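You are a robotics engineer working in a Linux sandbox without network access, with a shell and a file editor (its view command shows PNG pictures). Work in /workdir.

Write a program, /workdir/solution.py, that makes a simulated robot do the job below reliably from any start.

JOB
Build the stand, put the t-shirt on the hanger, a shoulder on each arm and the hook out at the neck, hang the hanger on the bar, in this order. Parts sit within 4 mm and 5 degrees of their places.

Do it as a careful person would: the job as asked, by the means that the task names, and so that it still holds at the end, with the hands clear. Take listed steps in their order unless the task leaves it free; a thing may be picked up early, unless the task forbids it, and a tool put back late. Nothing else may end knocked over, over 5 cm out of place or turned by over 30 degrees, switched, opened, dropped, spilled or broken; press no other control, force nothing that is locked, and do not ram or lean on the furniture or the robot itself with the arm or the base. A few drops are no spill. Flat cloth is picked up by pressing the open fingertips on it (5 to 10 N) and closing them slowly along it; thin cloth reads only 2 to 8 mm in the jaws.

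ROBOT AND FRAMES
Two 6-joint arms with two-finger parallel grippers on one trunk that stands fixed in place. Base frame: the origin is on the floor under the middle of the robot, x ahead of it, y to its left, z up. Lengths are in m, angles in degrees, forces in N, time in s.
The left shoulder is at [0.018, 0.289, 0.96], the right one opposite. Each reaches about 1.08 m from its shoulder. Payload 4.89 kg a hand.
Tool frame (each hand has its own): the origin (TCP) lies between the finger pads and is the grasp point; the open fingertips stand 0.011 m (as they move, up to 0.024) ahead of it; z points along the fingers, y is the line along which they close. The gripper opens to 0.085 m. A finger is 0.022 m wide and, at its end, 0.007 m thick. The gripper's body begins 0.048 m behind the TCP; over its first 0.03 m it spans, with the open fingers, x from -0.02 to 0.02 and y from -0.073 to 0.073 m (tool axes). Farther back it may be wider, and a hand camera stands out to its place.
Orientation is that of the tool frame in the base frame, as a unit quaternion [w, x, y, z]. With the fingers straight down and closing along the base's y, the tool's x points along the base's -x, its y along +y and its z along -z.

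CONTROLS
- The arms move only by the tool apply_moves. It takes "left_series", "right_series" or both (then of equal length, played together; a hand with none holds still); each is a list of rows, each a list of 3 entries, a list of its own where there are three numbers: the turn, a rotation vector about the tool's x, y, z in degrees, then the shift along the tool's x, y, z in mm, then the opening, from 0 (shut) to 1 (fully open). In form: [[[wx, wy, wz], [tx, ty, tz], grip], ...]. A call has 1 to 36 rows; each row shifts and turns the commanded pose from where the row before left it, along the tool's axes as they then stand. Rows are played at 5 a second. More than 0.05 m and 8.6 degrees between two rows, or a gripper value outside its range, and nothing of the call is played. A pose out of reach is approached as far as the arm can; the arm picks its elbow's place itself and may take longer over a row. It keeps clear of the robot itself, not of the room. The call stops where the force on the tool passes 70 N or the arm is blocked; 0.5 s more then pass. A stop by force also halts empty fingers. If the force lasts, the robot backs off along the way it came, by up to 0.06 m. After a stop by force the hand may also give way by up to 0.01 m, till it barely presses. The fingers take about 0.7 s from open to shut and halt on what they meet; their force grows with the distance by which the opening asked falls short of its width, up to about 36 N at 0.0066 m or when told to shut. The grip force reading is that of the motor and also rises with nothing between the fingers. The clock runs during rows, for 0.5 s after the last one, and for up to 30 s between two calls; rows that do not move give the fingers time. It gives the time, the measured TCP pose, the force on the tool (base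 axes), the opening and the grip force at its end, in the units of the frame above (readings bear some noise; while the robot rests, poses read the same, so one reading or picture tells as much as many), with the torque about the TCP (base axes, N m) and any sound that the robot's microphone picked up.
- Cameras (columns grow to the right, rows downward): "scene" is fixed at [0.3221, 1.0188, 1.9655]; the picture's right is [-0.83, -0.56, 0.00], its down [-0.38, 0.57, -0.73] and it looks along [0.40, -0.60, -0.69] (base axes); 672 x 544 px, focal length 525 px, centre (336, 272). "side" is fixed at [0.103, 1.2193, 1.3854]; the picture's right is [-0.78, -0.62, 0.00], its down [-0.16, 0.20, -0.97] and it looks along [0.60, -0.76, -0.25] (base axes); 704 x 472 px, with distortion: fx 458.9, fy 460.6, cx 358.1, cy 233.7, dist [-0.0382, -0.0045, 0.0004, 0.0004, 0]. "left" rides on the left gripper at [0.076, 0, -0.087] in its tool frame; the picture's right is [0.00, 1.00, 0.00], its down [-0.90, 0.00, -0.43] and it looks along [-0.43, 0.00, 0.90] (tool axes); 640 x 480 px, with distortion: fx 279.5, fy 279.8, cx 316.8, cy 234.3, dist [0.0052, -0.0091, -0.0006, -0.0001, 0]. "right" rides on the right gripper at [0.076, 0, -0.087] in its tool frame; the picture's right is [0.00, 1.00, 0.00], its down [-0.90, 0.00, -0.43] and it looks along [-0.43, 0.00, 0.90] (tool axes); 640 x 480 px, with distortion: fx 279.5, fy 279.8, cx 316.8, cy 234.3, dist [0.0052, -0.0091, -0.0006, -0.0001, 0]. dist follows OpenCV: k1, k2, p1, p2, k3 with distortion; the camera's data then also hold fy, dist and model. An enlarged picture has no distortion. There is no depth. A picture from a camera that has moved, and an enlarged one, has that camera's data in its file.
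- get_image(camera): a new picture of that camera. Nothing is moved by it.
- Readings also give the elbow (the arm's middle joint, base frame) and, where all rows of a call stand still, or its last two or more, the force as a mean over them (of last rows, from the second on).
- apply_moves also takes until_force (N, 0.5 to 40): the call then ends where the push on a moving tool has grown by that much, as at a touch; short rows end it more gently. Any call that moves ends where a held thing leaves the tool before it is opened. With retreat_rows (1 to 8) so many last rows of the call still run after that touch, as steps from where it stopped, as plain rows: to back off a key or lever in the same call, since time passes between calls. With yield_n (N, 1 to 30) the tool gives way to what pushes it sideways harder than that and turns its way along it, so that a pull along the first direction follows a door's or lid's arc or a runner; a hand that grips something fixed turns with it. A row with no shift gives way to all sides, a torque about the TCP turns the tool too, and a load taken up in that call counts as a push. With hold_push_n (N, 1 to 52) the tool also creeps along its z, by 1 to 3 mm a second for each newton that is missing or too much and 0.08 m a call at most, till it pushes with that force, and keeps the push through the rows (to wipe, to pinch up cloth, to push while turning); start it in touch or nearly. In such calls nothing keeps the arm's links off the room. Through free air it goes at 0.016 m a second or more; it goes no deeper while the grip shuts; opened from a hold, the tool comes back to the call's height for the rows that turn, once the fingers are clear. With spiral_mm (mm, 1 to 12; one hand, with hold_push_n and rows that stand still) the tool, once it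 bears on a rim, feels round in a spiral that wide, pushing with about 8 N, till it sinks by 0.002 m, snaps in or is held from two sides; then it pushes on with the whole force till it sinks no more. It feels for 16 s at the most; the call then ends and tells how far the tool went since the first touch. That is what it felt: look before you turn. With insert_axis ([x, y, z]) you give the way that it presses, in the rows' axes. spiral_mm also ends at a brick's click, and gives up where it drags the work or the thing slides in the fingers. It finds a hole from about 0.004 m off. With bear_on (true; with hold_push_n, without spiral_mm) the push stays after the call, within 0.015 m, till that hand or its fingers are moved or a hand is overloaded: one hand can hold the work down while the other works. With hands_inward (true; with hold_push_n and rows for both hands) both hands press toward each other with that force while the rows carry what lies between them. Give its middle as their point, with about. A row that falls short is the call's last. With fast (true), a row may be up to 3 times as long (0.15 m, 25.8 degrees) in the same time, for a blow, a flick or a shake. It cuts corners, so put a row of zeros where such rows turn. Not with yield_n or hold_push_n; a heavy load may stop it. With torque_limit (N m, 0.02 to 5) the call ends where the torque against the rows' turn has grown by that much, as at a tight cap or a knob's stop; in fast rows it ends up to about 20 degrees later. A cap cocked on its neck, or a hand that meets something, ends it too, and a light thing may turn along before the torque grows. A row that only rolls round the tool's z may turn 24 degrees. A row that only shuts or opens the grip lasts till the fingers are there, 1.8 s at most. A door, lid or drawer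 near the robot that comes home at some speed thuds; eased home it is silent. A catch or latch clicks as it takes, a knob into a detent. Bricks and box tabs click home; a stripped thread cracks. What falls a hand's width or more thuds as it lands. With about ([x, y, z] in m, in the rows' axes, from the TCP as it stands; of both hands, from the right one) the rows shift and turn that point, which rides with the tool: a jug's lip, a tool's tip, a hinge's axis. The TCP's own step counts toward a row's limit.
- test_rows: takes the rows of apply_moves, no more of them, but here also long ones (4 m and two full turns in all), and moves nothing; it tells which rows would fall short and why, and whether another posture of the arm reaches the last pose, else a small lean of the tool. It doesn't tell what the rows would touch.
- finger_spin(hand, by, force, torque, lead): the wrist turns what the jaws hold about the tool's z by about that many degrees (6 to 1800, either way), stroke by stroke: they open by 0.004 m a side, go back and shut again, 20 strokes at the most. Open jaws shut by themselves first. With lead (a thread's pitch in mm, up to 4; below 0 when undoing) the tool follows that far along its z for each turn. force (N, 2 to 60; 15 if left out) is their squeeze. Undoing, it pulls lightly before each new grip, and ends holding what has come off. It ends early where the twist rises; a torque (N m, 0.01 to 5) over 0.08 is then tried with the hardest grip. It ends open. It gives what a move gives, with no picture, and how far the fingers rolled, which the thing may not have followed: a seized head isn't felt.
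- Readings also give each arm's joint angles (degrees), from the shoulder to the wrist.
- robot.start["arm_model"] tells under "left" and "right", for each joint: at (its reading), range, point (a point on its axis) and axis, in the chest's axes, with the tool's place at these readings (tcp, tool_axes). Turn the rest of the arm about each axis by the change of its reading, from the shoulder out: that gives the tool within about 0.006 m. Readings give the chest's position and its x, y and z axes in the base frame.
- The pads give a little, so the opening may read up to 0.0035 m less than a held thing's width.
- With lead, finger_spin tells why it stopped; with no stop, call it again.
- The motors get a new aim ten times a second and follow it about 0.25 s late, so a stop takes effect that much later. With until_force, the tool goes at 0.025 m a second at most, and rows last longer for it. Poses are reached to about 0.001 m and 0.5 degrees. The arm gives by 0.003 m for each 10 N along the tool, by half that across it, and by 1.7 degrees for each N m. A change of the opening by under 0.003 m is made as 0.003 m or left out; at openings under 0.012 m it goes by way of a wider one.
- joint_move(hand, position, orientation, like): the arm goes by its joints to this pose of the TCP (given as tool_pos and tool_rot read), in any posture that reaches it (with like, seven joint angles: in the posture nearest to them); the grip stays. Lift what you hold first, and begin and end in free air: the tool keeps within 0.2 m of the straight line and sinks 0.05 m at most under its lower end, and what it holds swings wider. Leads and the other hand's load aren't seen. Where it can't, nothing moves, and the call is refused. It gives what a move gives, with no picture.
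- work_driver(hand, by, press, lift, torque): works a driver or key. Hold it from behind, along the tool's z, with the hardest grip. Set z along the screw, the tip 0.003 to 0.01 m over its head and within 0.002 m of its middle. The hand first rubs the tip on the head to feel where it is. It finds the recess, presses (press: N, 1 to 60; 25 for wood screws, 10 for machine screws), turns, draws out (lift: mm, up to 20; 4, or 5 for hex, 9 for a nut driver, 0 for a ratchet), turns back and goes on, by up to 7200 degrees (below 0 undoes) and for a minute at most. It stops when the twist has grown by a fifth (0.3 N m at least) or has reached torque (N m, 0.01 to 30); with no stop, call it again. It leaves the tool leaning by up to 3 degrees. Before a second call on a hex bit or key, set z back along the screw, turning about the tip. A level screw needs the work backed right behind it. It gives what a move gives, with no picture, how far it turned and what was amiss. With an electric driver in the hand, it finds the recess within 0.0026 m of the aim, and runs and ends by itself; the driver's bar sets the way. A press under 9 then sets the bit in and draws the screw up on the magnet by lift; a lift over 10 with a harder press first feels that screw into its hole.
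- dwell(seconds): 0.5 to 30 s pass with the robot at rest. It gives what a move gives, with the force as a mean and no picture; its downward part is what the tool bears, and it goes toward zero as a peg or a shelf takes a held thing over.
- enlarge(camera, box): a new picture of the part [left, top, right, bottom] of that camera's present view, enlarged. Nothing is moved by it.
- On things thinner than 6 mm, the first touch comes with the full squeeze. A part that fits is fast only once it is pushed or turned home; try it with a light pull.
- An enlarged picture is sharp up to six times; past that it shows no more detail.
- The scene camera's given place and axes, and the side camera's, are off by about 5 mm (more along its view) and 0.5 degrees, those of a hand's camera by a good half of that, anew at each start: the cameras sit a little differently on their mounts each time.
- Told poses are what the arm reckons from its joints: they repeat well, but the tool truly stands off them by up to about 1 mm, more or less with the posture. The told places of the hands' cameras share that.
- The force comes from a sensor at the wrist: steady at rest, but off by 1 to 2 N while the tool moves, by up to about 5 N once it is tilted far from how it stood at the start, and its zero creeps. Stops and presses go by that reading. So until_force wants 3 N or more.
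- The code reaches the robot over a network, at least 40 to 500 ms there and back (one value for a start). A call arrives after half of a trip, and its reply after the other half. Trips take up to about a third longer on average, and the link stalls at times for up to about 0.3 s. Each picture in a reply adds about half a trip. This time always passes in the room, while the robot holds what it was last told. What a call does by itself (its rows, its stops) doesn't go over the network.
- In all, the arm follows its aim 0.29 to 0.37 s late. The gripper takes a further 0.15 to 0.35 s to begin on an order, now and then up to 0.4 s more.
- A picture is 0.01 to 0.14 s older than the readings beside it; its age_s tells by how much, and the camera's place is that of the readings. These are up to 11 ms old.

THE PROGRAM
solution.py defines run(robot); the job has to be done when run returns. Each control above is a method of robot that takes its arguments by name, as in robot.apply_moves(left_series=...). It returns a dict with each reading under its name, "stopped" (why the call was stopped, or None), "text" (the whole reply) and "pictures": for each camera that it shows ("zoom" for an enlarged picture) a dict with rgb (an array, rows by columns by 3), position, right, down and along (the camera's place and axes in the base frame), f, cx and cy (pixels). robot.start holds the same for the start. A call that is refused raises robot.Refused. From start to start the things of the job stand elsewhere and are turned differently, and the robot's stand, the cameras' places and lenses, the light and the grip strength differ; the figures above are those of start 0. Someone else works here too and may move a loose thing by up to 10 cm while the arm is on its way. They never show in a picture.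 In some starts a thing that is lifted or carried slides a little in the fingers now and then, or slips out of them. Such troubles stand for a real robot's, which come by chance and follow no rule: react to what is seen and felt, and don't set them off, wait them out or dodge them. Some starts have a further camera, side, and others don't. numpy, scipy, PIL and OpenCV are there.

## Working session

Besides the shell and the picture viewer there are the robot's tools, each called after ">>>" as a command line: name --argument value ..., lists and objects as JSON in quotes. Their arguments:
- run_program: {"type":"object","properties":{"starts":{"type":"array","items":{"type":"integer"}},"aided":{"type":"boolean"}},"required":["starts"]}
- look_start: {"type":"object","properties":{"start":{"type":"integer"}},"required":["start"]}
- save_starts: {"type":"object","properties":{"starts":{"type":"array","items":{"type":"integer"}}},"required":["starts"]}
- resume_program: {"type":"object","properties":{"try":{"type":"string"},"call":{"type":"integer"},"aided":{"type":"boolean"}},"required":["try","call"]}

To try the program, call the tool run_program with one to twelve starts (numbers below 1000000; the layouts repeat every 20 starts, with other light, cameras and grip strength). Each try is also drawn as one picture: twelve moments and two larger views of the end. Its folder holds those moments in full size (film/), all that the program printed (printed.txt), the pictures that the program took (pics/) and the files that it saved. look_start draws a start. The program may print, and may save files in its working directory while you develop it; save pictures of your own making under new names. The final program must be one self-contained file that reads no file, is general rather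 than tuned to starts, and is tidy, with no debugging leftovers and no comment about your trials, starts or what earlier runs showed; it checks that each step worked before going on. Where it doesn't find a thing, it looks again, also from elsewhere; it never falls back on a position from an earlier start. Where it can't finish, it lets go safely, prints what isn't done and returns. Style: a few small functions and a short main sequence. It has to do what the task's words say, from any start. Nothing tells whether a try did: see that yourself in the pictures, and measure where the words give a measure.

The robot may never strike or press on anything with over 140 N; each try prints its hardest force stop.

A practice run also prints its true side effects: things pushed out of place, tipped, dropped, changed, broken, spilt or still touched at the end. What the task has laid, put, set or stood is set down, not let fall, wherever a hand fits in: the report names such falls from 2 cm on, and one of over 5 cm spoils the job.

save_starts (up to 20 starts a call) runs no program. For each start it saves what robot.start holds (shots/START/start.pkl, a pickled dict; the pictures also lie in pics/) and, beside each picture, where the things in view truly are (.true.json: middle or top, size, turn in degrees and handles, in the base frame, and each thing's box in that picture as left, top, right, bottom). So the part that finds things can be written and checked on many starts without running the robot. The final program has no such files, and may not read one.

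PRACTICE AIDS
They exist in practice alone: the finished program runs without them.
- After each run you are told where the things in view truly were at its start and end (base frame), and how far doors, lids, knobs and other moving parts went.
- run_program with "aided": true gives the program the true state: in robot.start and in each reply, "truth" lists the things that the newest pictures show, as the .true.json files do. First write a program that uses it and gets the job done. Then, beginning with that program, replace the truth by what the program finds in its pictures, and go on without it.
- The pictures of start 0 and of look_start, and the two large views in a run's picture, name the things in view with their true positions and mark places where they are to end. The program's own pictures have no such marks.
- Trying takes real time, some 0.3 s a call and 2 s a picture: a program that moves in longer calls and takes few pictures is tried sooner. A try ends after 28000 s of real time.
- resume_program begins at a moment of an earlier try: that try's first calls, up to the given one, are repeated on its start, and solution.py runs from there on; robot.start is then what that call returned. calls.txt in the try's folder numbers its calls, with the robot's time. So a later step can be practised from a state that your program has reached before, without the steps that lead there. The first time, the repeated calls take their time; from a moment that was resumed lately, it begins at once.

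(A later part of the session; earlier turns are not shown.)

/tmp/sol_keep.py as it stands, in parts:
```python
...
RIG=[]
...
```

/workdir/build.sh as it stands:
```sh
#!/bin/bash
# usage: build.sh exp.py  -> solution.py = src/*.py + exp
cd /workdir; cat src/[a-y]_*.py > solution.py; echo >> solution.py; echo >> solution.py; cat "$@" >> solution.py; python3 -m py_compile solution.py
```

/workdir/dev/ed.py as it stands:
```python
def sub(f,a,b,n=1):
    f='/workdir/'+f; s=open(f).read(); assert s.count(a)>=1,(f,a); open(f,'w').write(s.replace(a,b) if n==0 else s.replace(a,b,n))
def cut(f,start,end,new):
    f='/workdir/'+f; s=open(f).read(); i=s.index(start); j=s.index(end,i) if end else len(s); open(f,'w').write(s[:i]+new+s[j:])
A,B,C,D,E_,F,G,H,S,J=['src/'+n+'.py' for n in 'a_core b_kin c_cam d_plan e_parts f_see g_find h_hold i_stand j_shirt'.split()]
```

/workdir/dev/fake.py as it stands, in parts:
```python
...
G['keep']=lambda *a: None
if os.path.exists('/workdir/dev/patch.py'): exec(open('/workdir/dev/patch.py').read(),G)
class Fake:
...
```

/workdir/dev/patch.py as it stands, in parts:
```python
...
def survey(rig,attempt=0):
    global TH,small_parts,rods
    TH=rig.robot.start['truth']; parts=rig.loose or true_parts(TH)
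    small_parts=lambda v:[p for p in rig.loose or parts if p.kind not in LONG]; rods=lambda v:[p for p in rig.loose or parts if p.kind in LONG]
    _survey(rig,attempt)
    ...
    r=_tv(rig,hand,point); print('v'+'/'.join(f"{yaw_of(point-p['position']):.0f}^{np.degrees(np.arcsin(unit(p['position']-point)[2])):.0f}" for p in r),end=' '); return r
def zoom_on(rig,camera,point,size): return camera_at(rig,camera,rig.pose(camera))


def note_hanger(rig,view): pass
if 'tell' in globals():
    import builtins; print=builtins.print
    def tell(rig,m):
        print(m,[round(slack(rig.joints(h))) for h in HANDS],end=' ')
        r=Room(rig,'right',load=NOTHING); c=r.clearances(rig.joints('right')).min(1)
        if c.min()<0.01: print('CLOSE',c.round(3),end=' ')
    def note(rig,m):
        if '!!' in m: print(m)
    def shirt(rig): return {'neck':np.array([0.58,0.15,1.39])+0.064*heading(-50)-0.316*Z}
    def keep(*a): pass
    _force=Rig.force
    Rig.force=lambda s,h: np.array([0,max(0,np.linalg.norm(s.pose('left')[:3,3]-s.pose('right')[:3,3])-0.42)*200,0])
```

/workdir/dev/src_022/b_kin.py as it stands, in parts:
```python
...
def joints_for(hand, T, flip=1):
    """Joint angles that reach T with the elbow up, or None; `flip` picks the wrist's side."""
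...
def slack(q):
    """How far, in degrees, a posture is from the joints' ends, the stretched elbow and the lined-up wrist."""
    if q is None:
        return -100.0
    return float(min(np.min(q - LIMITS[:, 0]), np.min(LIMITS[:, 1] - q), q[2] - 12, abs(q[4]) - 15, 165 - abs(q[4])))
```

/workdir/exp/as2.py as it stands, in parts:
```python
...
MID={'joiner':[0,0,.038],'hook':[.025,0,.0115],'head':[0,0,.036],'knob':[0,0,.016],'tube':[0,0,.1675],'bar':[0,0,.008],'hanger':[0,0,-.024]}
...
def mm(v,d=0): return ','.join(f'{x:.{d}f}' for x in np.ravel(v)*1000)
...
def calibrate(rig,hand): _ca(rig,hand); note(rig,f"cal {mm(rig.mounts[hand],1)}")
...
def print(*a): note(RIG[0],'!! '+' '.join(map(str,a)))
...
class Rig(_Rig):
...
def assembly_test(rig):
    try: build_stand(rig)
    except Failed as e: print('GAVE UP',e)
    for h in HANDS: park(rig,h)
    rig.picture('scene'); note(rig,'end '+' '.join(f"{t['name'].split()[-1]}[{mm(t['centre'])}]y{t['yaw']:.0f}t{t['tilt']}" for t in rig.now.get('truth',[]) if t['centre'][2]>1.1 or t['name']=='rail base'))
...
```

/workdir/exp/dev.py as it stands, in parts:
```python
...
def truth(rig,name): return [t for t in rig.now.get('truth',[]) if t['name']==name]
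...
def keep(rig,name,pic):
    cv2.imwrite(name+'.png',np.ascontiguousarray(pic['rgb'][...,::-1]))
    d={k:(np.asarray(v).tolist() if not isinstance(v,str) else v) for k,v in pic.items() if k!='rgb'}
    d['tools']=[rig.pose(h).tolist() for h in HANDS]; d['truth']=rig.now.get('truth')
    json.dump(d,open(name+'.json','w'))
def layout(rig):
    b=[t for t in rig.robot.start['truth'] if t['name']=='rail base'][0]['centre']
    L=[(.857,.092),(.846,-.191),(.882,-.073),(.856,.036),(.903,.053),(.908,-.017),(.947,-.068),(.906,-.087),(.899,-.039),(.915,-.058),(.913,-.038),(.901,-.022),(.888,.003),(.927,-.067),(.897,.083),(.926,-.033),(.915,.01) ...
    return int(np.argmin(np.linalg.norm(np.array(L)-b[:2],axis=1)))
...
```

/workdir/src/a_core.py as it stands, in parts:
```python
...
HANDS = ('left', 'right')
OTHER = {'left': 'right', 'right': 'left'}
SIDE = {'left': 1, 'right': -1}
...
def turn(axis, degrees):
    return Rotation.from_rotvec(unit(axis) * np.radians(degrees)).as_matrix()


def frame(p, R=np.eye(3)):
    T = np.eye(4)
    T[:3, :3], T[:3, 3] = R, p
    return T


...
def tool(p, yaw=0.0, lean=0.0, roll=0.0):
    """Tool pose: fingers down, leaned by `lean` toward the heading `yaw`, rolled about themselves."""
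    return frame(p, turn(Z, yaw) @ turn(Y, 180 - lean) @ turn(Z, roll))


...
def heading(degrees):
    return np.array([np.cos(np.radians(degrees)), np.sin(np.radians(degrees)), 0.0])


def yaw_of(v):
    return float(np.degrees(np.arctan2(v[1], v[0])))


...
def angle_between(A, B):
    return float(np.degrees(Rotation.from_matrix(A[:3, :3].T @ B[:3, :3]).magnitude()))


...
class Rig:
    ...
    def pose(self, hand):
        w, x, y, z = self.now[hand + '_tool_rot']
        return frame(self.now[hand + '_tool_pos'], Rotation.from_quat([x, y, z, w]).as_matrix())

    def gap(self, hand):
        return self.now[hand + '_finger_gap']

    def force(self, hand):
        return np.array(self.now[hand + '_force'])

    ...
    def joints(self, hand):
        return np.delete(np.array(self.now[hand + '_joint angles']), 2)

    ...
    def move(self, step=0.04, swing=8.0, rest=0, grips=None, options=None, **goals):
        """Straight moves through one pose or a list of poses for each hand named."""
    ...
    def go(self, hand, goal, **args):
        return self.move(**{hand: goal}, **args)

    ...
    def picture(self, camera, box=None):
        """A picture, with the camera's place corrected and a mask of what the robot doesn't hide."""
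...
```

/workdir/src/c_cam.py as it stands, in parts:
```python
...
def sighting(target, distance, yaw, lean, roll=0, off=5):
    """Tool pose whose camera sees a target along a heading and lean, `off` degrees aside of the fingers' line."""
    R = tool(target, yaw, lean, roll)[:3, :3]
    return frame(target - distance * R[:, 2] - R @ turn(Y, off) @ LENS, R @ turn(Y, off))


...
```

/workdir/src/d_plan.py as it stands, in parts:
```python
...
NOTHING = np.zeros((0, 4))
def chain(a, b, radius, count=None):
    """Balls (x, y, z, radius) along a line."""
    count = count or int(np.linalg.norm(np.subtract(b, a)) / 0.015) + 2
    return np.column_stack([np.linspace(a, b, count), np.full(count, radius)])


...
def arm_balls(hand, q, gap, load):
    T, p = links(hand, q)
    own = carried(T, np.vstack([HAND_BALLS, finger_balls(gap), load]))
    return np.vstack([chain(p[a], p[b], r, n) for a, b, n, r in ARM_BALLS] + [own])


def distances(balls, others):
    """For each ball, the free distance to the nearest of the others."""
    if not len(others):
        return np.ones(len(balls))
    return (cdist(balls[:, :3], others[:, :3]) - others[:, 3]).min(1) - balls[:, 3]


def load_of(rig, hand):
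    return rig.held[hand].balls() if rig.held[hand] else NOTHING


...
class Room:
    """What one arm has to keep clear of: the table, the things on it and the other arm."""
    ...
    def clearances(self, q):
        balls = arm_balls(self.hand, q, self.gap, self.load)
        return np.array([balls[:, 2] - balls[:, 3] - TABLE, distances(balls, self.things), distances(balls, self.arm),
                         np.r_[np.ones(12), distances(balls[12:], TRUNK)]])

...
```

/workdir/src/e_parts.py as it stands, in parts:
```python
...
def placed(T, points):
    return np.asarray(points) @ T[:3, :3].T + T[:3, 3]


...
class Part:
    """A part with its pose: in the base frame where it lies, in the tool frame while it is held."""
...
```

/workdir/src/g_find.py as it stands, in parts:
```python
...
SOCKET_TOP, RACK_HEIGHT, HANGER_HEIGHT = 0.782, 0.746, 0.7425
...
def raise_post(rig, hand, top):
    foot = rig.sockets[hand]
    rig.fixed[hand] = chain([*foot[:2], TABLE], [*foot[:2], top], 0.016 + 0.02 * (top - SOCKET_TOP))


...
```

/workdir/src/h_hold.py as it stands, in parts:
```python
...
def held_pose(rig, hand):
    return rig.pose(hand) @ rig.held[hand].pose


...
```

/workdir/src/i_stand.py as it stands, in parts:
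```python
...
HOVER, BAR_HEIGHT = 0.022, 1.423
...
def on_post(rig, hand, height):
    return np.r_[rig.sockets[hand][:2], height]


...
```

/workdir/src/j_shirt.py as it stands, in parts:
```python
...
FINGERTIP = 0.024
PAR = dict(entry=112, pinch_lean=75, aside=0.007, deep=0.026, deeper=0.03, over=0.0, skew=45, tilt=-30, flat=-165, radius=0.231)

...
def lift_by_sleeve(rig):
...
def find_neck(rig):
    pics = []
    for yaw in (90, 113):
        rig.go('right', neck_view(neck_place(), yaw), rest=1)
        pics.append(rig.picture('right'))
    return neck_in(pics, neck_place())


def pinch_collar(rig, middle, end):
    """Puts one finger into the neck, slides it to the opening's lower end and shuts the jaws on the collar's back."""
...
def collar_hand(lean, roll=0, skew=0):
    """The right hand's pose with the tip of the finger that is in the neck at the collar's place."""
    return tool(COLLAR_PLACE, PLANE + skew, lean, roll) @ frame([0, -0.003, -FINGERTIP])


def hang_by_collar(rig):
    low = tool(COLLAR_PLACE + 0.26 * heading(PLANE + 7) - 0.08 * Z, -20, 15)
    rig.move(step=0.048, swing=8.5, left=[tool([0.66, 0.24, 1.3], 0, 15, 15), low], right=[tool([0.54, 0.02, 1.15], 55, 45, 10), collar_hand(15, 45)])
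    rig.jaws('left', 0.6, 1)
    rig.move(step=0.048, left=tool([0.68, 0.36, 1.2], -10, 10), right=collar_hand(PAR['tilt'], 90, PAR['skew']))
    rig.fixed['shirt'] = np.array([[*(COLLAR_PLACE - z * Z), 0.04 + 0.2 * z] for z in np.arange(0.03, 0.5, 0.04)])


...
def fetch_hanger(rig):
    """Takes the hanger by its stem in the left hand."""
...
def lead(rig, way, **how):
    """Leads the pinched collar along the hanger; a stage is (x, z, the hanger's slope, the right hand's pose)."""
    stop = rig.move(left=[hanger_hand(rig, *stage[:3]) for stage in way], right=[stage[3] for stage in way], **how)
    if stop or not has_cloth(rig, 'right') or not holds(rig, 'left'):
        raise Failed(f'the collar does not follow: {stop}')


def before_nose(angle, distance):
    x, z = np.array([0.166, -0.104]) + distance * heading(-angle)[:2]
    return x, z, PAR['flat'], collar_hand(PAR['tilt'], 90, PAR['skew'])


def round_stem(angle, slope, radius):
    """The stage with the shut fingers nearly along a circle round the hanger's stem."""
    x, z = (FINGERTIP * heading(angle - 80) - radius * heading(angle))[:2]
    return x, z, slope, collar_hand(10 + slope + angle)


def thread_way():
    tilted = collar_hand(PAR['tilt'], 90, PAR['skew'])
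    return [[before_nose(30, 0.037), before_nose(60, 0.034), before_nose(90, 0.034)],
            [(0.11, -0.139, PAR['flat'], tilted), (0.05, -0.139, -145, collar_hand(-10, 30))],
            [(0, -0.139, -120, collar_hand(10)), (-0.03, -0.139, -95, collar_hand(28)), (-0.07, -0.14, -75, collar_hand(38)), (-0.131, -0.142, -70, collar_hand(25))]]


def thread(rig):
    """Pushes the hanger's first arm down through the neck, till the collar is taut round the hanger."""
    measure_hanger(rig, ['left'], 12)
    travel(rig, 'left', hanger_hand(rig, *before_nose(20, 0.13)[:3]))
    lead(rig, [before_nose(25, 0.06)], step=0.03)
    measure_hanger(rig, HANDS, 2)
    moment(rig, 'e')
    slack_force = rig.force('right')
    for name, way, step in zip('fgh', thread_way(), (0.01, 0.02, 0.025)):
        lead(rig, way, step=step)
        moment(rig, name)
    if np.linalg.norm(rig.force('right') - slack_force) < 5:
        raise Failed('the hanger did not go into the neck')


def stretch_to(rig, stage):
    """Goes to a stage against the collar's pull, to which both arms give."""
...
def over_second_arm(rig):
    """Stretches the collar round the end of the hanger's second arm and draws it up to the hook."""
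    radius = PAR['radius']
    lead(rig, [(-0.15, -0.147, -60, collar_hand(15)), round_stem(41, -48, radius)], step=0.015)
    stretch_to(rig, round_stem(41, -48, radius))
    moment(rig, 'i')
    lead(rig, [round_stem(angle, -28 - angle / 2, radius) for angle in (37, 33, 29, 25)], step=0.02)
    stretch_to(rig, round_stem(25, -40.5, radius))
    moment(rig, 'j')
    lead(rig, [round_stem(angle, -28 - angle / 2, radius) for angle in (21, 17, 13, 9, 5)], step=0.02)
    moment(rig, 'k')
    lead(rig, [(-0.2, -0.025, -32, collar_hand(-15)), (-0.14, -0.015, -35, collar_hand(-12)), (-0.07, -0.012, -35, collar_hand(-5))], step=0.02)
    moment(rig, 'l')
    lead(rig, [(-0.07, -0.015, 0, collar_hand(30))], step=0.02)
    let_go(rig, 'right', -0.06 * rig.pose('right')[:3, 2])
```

```bash
cd /workdir && python3 - <<'E'
exec(open('/workdir/dev/ed.py').read())
sub(J,"(-0.131, -0.142, -70, collar_hand(25))]]","(-0.115, -0.158, -70, collar_hand(22))]]")
cut(J,"    lead(rig, [(-0.15, -0.147","    moment(rig, 'j')","""    lead(rig, [round_stem(49, -52, radius)], step=0.015)
    stretch_to(rig, round_stem(49, -52, radius))
    moment(rig, 'i')
    lead(rig, [round_stem(angle, -28 - angle / 2, radius) for angle in (45, 41, 37, 33, 29)], step=0.02)
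    stretch_to(rig, round_stem(29, -42.5, radius))
""")
sub(J,"(21, 17, 13, 9, 5)","(25, 21, 17, 13, 9, 5)")
sub(J,"over=0.0, ","over=0.005, "); sub(J,"radius=0.231","radius=0.234")
sub(J,"before_nose(30, 0.037), before_nose(60, 0.034), before_nose(90, 0.034)","before_nose(30, 0.039), before_nose(60, 0.034), before_nose(90, 0.032)")
E
cat > exp/sh14.py <<'E'
def shirt(rig): return (truth(rig,'t-shirt') or [None])[0]
def tell(rig,m):
    s=shirt(rig); h=truth(rig,'hanger'); extra=''
    if h and rig.held['left']:
        H=held_pose(rig,'left'); up=np.degrees(np.arccos(H[2,2])); extra=f" hanger [{mm((h[0]['centre']-placed(H,MID['hanger']))@H[:3,:3])}] tilt {h[0]['tilt']}/{up:.0f} yaw {h[0]['yaw']}"
        if s: extra+=f" neckH [{mm((s['neck']-H[:3,3])@H[:3,:3])}]"
    T=rig.pose('right')
    note(rig,f"{m} gaps {rig.gap('left')} {rig.gap('right')} F {rig.force('right')} neckR [{s and mm((s['neck']-T[:3,3])@T[:3,:3])}]{extra}")
def moment(rig,name):
    keep(rig,name+'_right',rig.picture('right'))
    if name in 'deghjlz':
        keep(rig,name+'_scene',zoom_on(rig,'scene',rig.pose('right')[:3,3]-0.08*Z,0.7))
    tell(rig,name)
_si=sleeve_in
def sleeve_in(pics,near):
    rig=RIG[0]; p=np.array(shirt(rig)['corners'][0])
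    for k,q in enumerate(pics): keep(rig,f'heap{k}',q)
    try: tip,yaw=_si(pics,near)
    except Exception as e: note(rig,f'sleeve {e!r}'); return p,135
    note(rig,f'sleeve err [{mm(tip-p)}] yaw {yaw:.0f}')
    return (tip,yaw) if np.linalg.norm(tip-p)<0.02 else (p,135)
_ni=neck_in
def neck_in(pics,near):
    rig=RIG[0]; N=np.array(shirt(rig)['neck']) if 'DRY' not in globals() else near; R=tool(N,62,75,-25)[:3,:3]
    for k,q in enumerate(pics): keep(rig,f"neck{rig.now['clock']:.0f}_{k}",q)
    note(rig,f"neck az {yaw_of(N-SLEEVE_UP[:3,3]):.0f} off [{mm(N-near)}]")
    try:
        m,e=_ni(pics,near); note(rig,f'neck err [{mm((m-N)@R)}] end [{mm((e-N)@R)}]')
        if np.linalg.norm(m-N)<0.022: return m,e
    except Exception as x: note(rig,f'neck {x!r}')
    return N,N+R@[0.045,0.003,0.022]
def virtual_stand(rig):
    for h in HANDS: raise_post(rig,h,1.462); rig.fixed[h,'hook']=chain(on_post(rig,h,1.12),on_post(rig,h,1.12)+0.06*SIDE[h]*Y,0.012)
    rig.fixed['bar'] = chain(*(on_post(rig, h, BAR_HEIGHT) for h in HANDS), 0.02)
VARIANTS={1:{},10:dict(pinch_lean=90,skew=20,radius=0.232),11:dict(pinch_lean=90,entry=102,over=0.015,skew=60),16:dict(deeper=0.04,tilt=-40,radius=0.237),
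 5:dict(pinch_lean=100,over=0.0,skew=20,deeper=0.035),12:dict(entry=122,over=0.012,tilt=-20,flat=-155),13:dict(pinch_lean=90,over=-0.005,deeper=0.025,radius=0.231),2:dict(pinch_lean=90,entry=102,deep=0.02,deeper=0.035,skew=70,tilt=-35)}
def shirt_test(rig,n):
    PAR.update(VARIANTS.get(n,{})); note(rig,str(PAR))
    for h in HANDS: calibrate(rig,h)
    survey(rig); virtual_stand(rig)
    t=(truth(rig,'hanger') or [t for t in rig.robot.start['truth'] if t['name']=='hanger'])[0]
    H=frame(np.r_[t['centre'][:2],HANGER_HEIGHT]+0.024*heading(t['yaw']+90),turn(Z,t['yaw']+180)@turn(X,90))
    seen=[p for p in rig.loose if p.kind=='hanger']
    if not seen or np.linalg.norm((seen[0].pose-H)[:3,3])>0.015 or angle_between(seen[0].pose,H)>5:
        note(rig,f"hanger seen {[(p.score,(p.pose-H)[:3,3],angle_between(p.pose,H)) for p in seen]}"); rig.loose=[p for p in rig.loose if p.kind!='hanger']+[Part('hanger',H)]
    lift_by_sleeve(rig); tell(rig,'up')
    for attempt in range(2):
        try: pinch_collar(rig,*find_neck(rig)); break
        except Failed as e:
            if attempt: raise
            print(e)
    hang_by_collar(rig); keep(rig,'mouth_right',rig.picture('right')); tell(rig,'hung')
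    fetch_hanger(rig)
    try: thread(rig)
    except Failed as e:
        print(e)
        if 'did not go' not in str(e): raise
        way=sum(thread_way(),[])[::-1]; lead(rig,way[1:]+[before_nose(20,0.13)]); PAR.update(skew=20 if PAR['skew']>40 else 60,tilt=-40)
        os.makedirs('first',exist_ok=True)
        for f in glob.glob('[e-h]_*'): os.rename(f,'1'+f)
        thread(rig)
    over_second_arm(rig); tell(rig,'let go')
    S=np.array([0.58,0.12,1.33]); H=frame(S,turn(Z,35))
    rig.move(right=[tool([0.42,-0.25,1.33],45,40),tool([0.6,-0.4,1.25],70,60)],left=[rig.pose('left'),H@np.linalg.inv(rig.held['left'].pose)],step=0.048)
    rig.go('right',sighting(S-0.15*Z,0.45,100,80,0,15),step=0.048); keep(rig,'z_right',rig.picture('right'))
    for c in ('scene','side'):
        if c in rig.robot.start['pictures']: keep(rig,'z_'+c,zoom_on(rig,c,S-0.2*Z,0.9))
    tell(rig,'z'); note(rig,f"hem {[mm((c-S)@H[:3,:3]) for c in np.array(shirt(rig)['own_corners'])]}")
import os,glob
def run(robot):
    rig=Rig(robot); n=layout(rig)
    if n in (0,4,6,19) and 'DRY' not in globals(): return assembly_test(rig)
    try: shirt_test(rig,n)
    except Failed as e: print('GAVE UP',e)
E
sed -i "s/if k!='rgb'}/if k not in ('rgb','clear')}/; s/d\['truth'\]=rig.now.get('truth')/d['truth']=rig.now.get('truth'); d['gaps']=[rig.gap(h) for h in HANDS]; d['held']=rig.held['left'] and rig.held['left'].pose.tolist()/" exp/dev.py
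python3 - <<'E'
p='/workdir/dev/patch.py'; s=open(p).read(); s=s[:s.index("if 'tell' in globals():")]+'''if 'tell' in globals():
    import builtins; print=builtins.print
    def tell(rig,m): pass
    def note(rig,m):
        if '!!' in m or 'travel' in m: print(m)
    def keep(*a): pass
    _play=Rig.play
    def _pl(s,paths,*a,**k):
        if 'bar' in s.fixed:
          worst=(1,)
          for i in range(len(next(iter(paths.values())))):
            q={h:joints_for(h,paths[h][i]) if h in paths else s.joints(h) for h in HANDS}
            for h in paths:
                if slack(q[h])<0: print('SLACK',h,s.now['clock'],i,q[h]); return _play(s,paths,*a,**k)
                r=Room(s,h,load=NOTHING,beside=arm_balls(OTHER[h],q[OTHER[h]],s.gap(OTHER[h]),NOTHING),without=['shirt']+s.loose); c=r.clearances(q[h]).min(1)[1:]
                c[0]=min(c[0],distances(arm_balls(h,q[h],s.gap(h),load_of(s,h)),r.things).min())
                worst=min(worst,(round(c.min(),3),h,int(c.argmin()),i))
          if worst[0]<0.02: print('CLOSE',s.now['clock'],worst,end=' ')
        return _play(s,paths,*a,**k)
    Rig.play=_pl
    Rig.force=lambda s,h: np.array([0,max(0,np.linalg.norm(s.pose('left')[:3,3]-s.pose('right')[:3,3])-0.2)*1000,0])
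'''; open(p,'w').write(s)
E
./build.sh exp/dev.py exp/as2.py exp/sh14.py && python3 dev/fake.py 1 10 11 16 5 12 13 2 0 3 14 2>&1 | cut -c1-500
```

```text
1 
run:1740 > shirt_test:1715 > pinch_collar:1444 > moment:1679 > zoom_on:46 > pose:119 KeyError('scene_tool_rot')
10 
run:1740 > shirt_test:1715 > pinch_collar:1444 > moment:1679 > zoom_on:46 > pose:119 KeyError('scene_tool_rot')
11 
run:1740 > shirt_test:1715 > pinch_collar:1444 > moment:1679 > zoom_on:46 > pose:119 KeyError('scene_tool_rot')
16 
run:1740 > shirt_test:1715 > pinch_collar:1444 > moment:1679 > zoom_on:46 > pose:119 KeyError('scene_tool_rot')
5 
run:1740 > shirt_test:1715 > pinch_collar:1444 > moment:1679 > zoom_on:46 > pose:119 KeyError('scene_tool_rot')
12 
run:1740 > shirt_test:1715 > pinch_collar:1444 > moment:1679 > zoom_on:46 > pose:119 KeyError('scene_tool_rot')
13 
run:1740 > shirt_test:1715 > pinch_collar:1444 > moment:1679 > zoom_on:46 > pose:119 KeyError('scene_tool_rot')
2 
run:1740 > shirt_test:1715 > pinch_collar:1444 > moment:1679 > zoom_on:46 > pose:119 KeyError('scene_tool_rot')
0 
run:1740 > shirt_test:1715 > pinch_collar:1444 > moment:1679 > zoom_on:46 > pose:119 KeyError('scene_tool_rot')
3 
run:1740 > shirt_test:1715 > pinch_collar:1444 > moment:1679 > zoom_on:46 > pose:119 KeyError('scene_tool_rot')
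14 
run:1740 > shirt_test:1715 > pinch_collar:1444 > moment:1679 > zoom_on:46 > pose:119 KeyError('scene_tool_rot')
```

```bash
cd /workdir && sed -i "s/^def zoom_on(rig,camera,point,size): return camera_at(rig,camera,rig.pose(camera))/def zoom_on(rig,camera,point,size): return camera in HANDS and camera_at(rig,camera,rig.pose(camera))/" dev/patch.py && python3 dev/fake.py 1 10 11 16 5 12 13 2 0 3 14 2>&1 | cut -c1-500
```

```text
1 ok 94.9 calls 43 cpu 1 haL-0/104 
10 ok 95.7 calls 43 cpu 1 haL-0/104 
11 ok 95.3 calls 43 cpu 1 haL0/98 
16 ok 96.5 calls 43 cpu 1 haL0/98 
5 
run:1740 > shirt_test:1719 > hang_by_collar:1459 > move:159 > _pl:64 > arm_balls:350 > links:201 TypeError("'NoneType' object is not subscriptable")
12 ok 97.7 calls 43 cpu 1 haL-1/107 
13 ok 95.3 calls 43 cpu 0 haL-0/104 
2 ok 95.7 calls 43 cpu 1 haL-2/116 CLOSE 73.2 (np.float64(0.015), 'left', 1, 5) 
0 ok 96.1 calls 43 cpu 1 haL0/98 
3 ok 95.9 calls 43 cpu 1 haL-0/104 
14 ok 97.1 calls 43 cpu 1 haL-0/101 
```

```bash
cd /workdir && python3 - <<'E'
exec(open('/workdir/dev/ed.py').read())
sub(J,"(-0.115, -0.158, -70, collar_hand(22))]]","(-0.115, -0.158, -70, collar_hand(22)),\n             round_stem(49, -52, PAR['radius'])]]")
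sub(J,"    lead(rig, [round_stem(49, -52, radius)], step=0.015)\n","")
sub(J,"slack_force) < 5","slack_force) < 8")
sub('exp/sh14.py',"pinch_lean=100","pinch_lean=82")
E
./build.sh exp/dev.py exp/as2.py exp/sh14.py && python3 dev/fake.py 5 10 12 2>&1 | cut -c1-500
```

```text
5 ok 95.0 calls 42 cpu 1 haL0/98 
10 ok 94.6 calls 42 cpu 1 haL-0/104 
12 ok 96.4 calls 42 cpu 1 haL-1/107 
```

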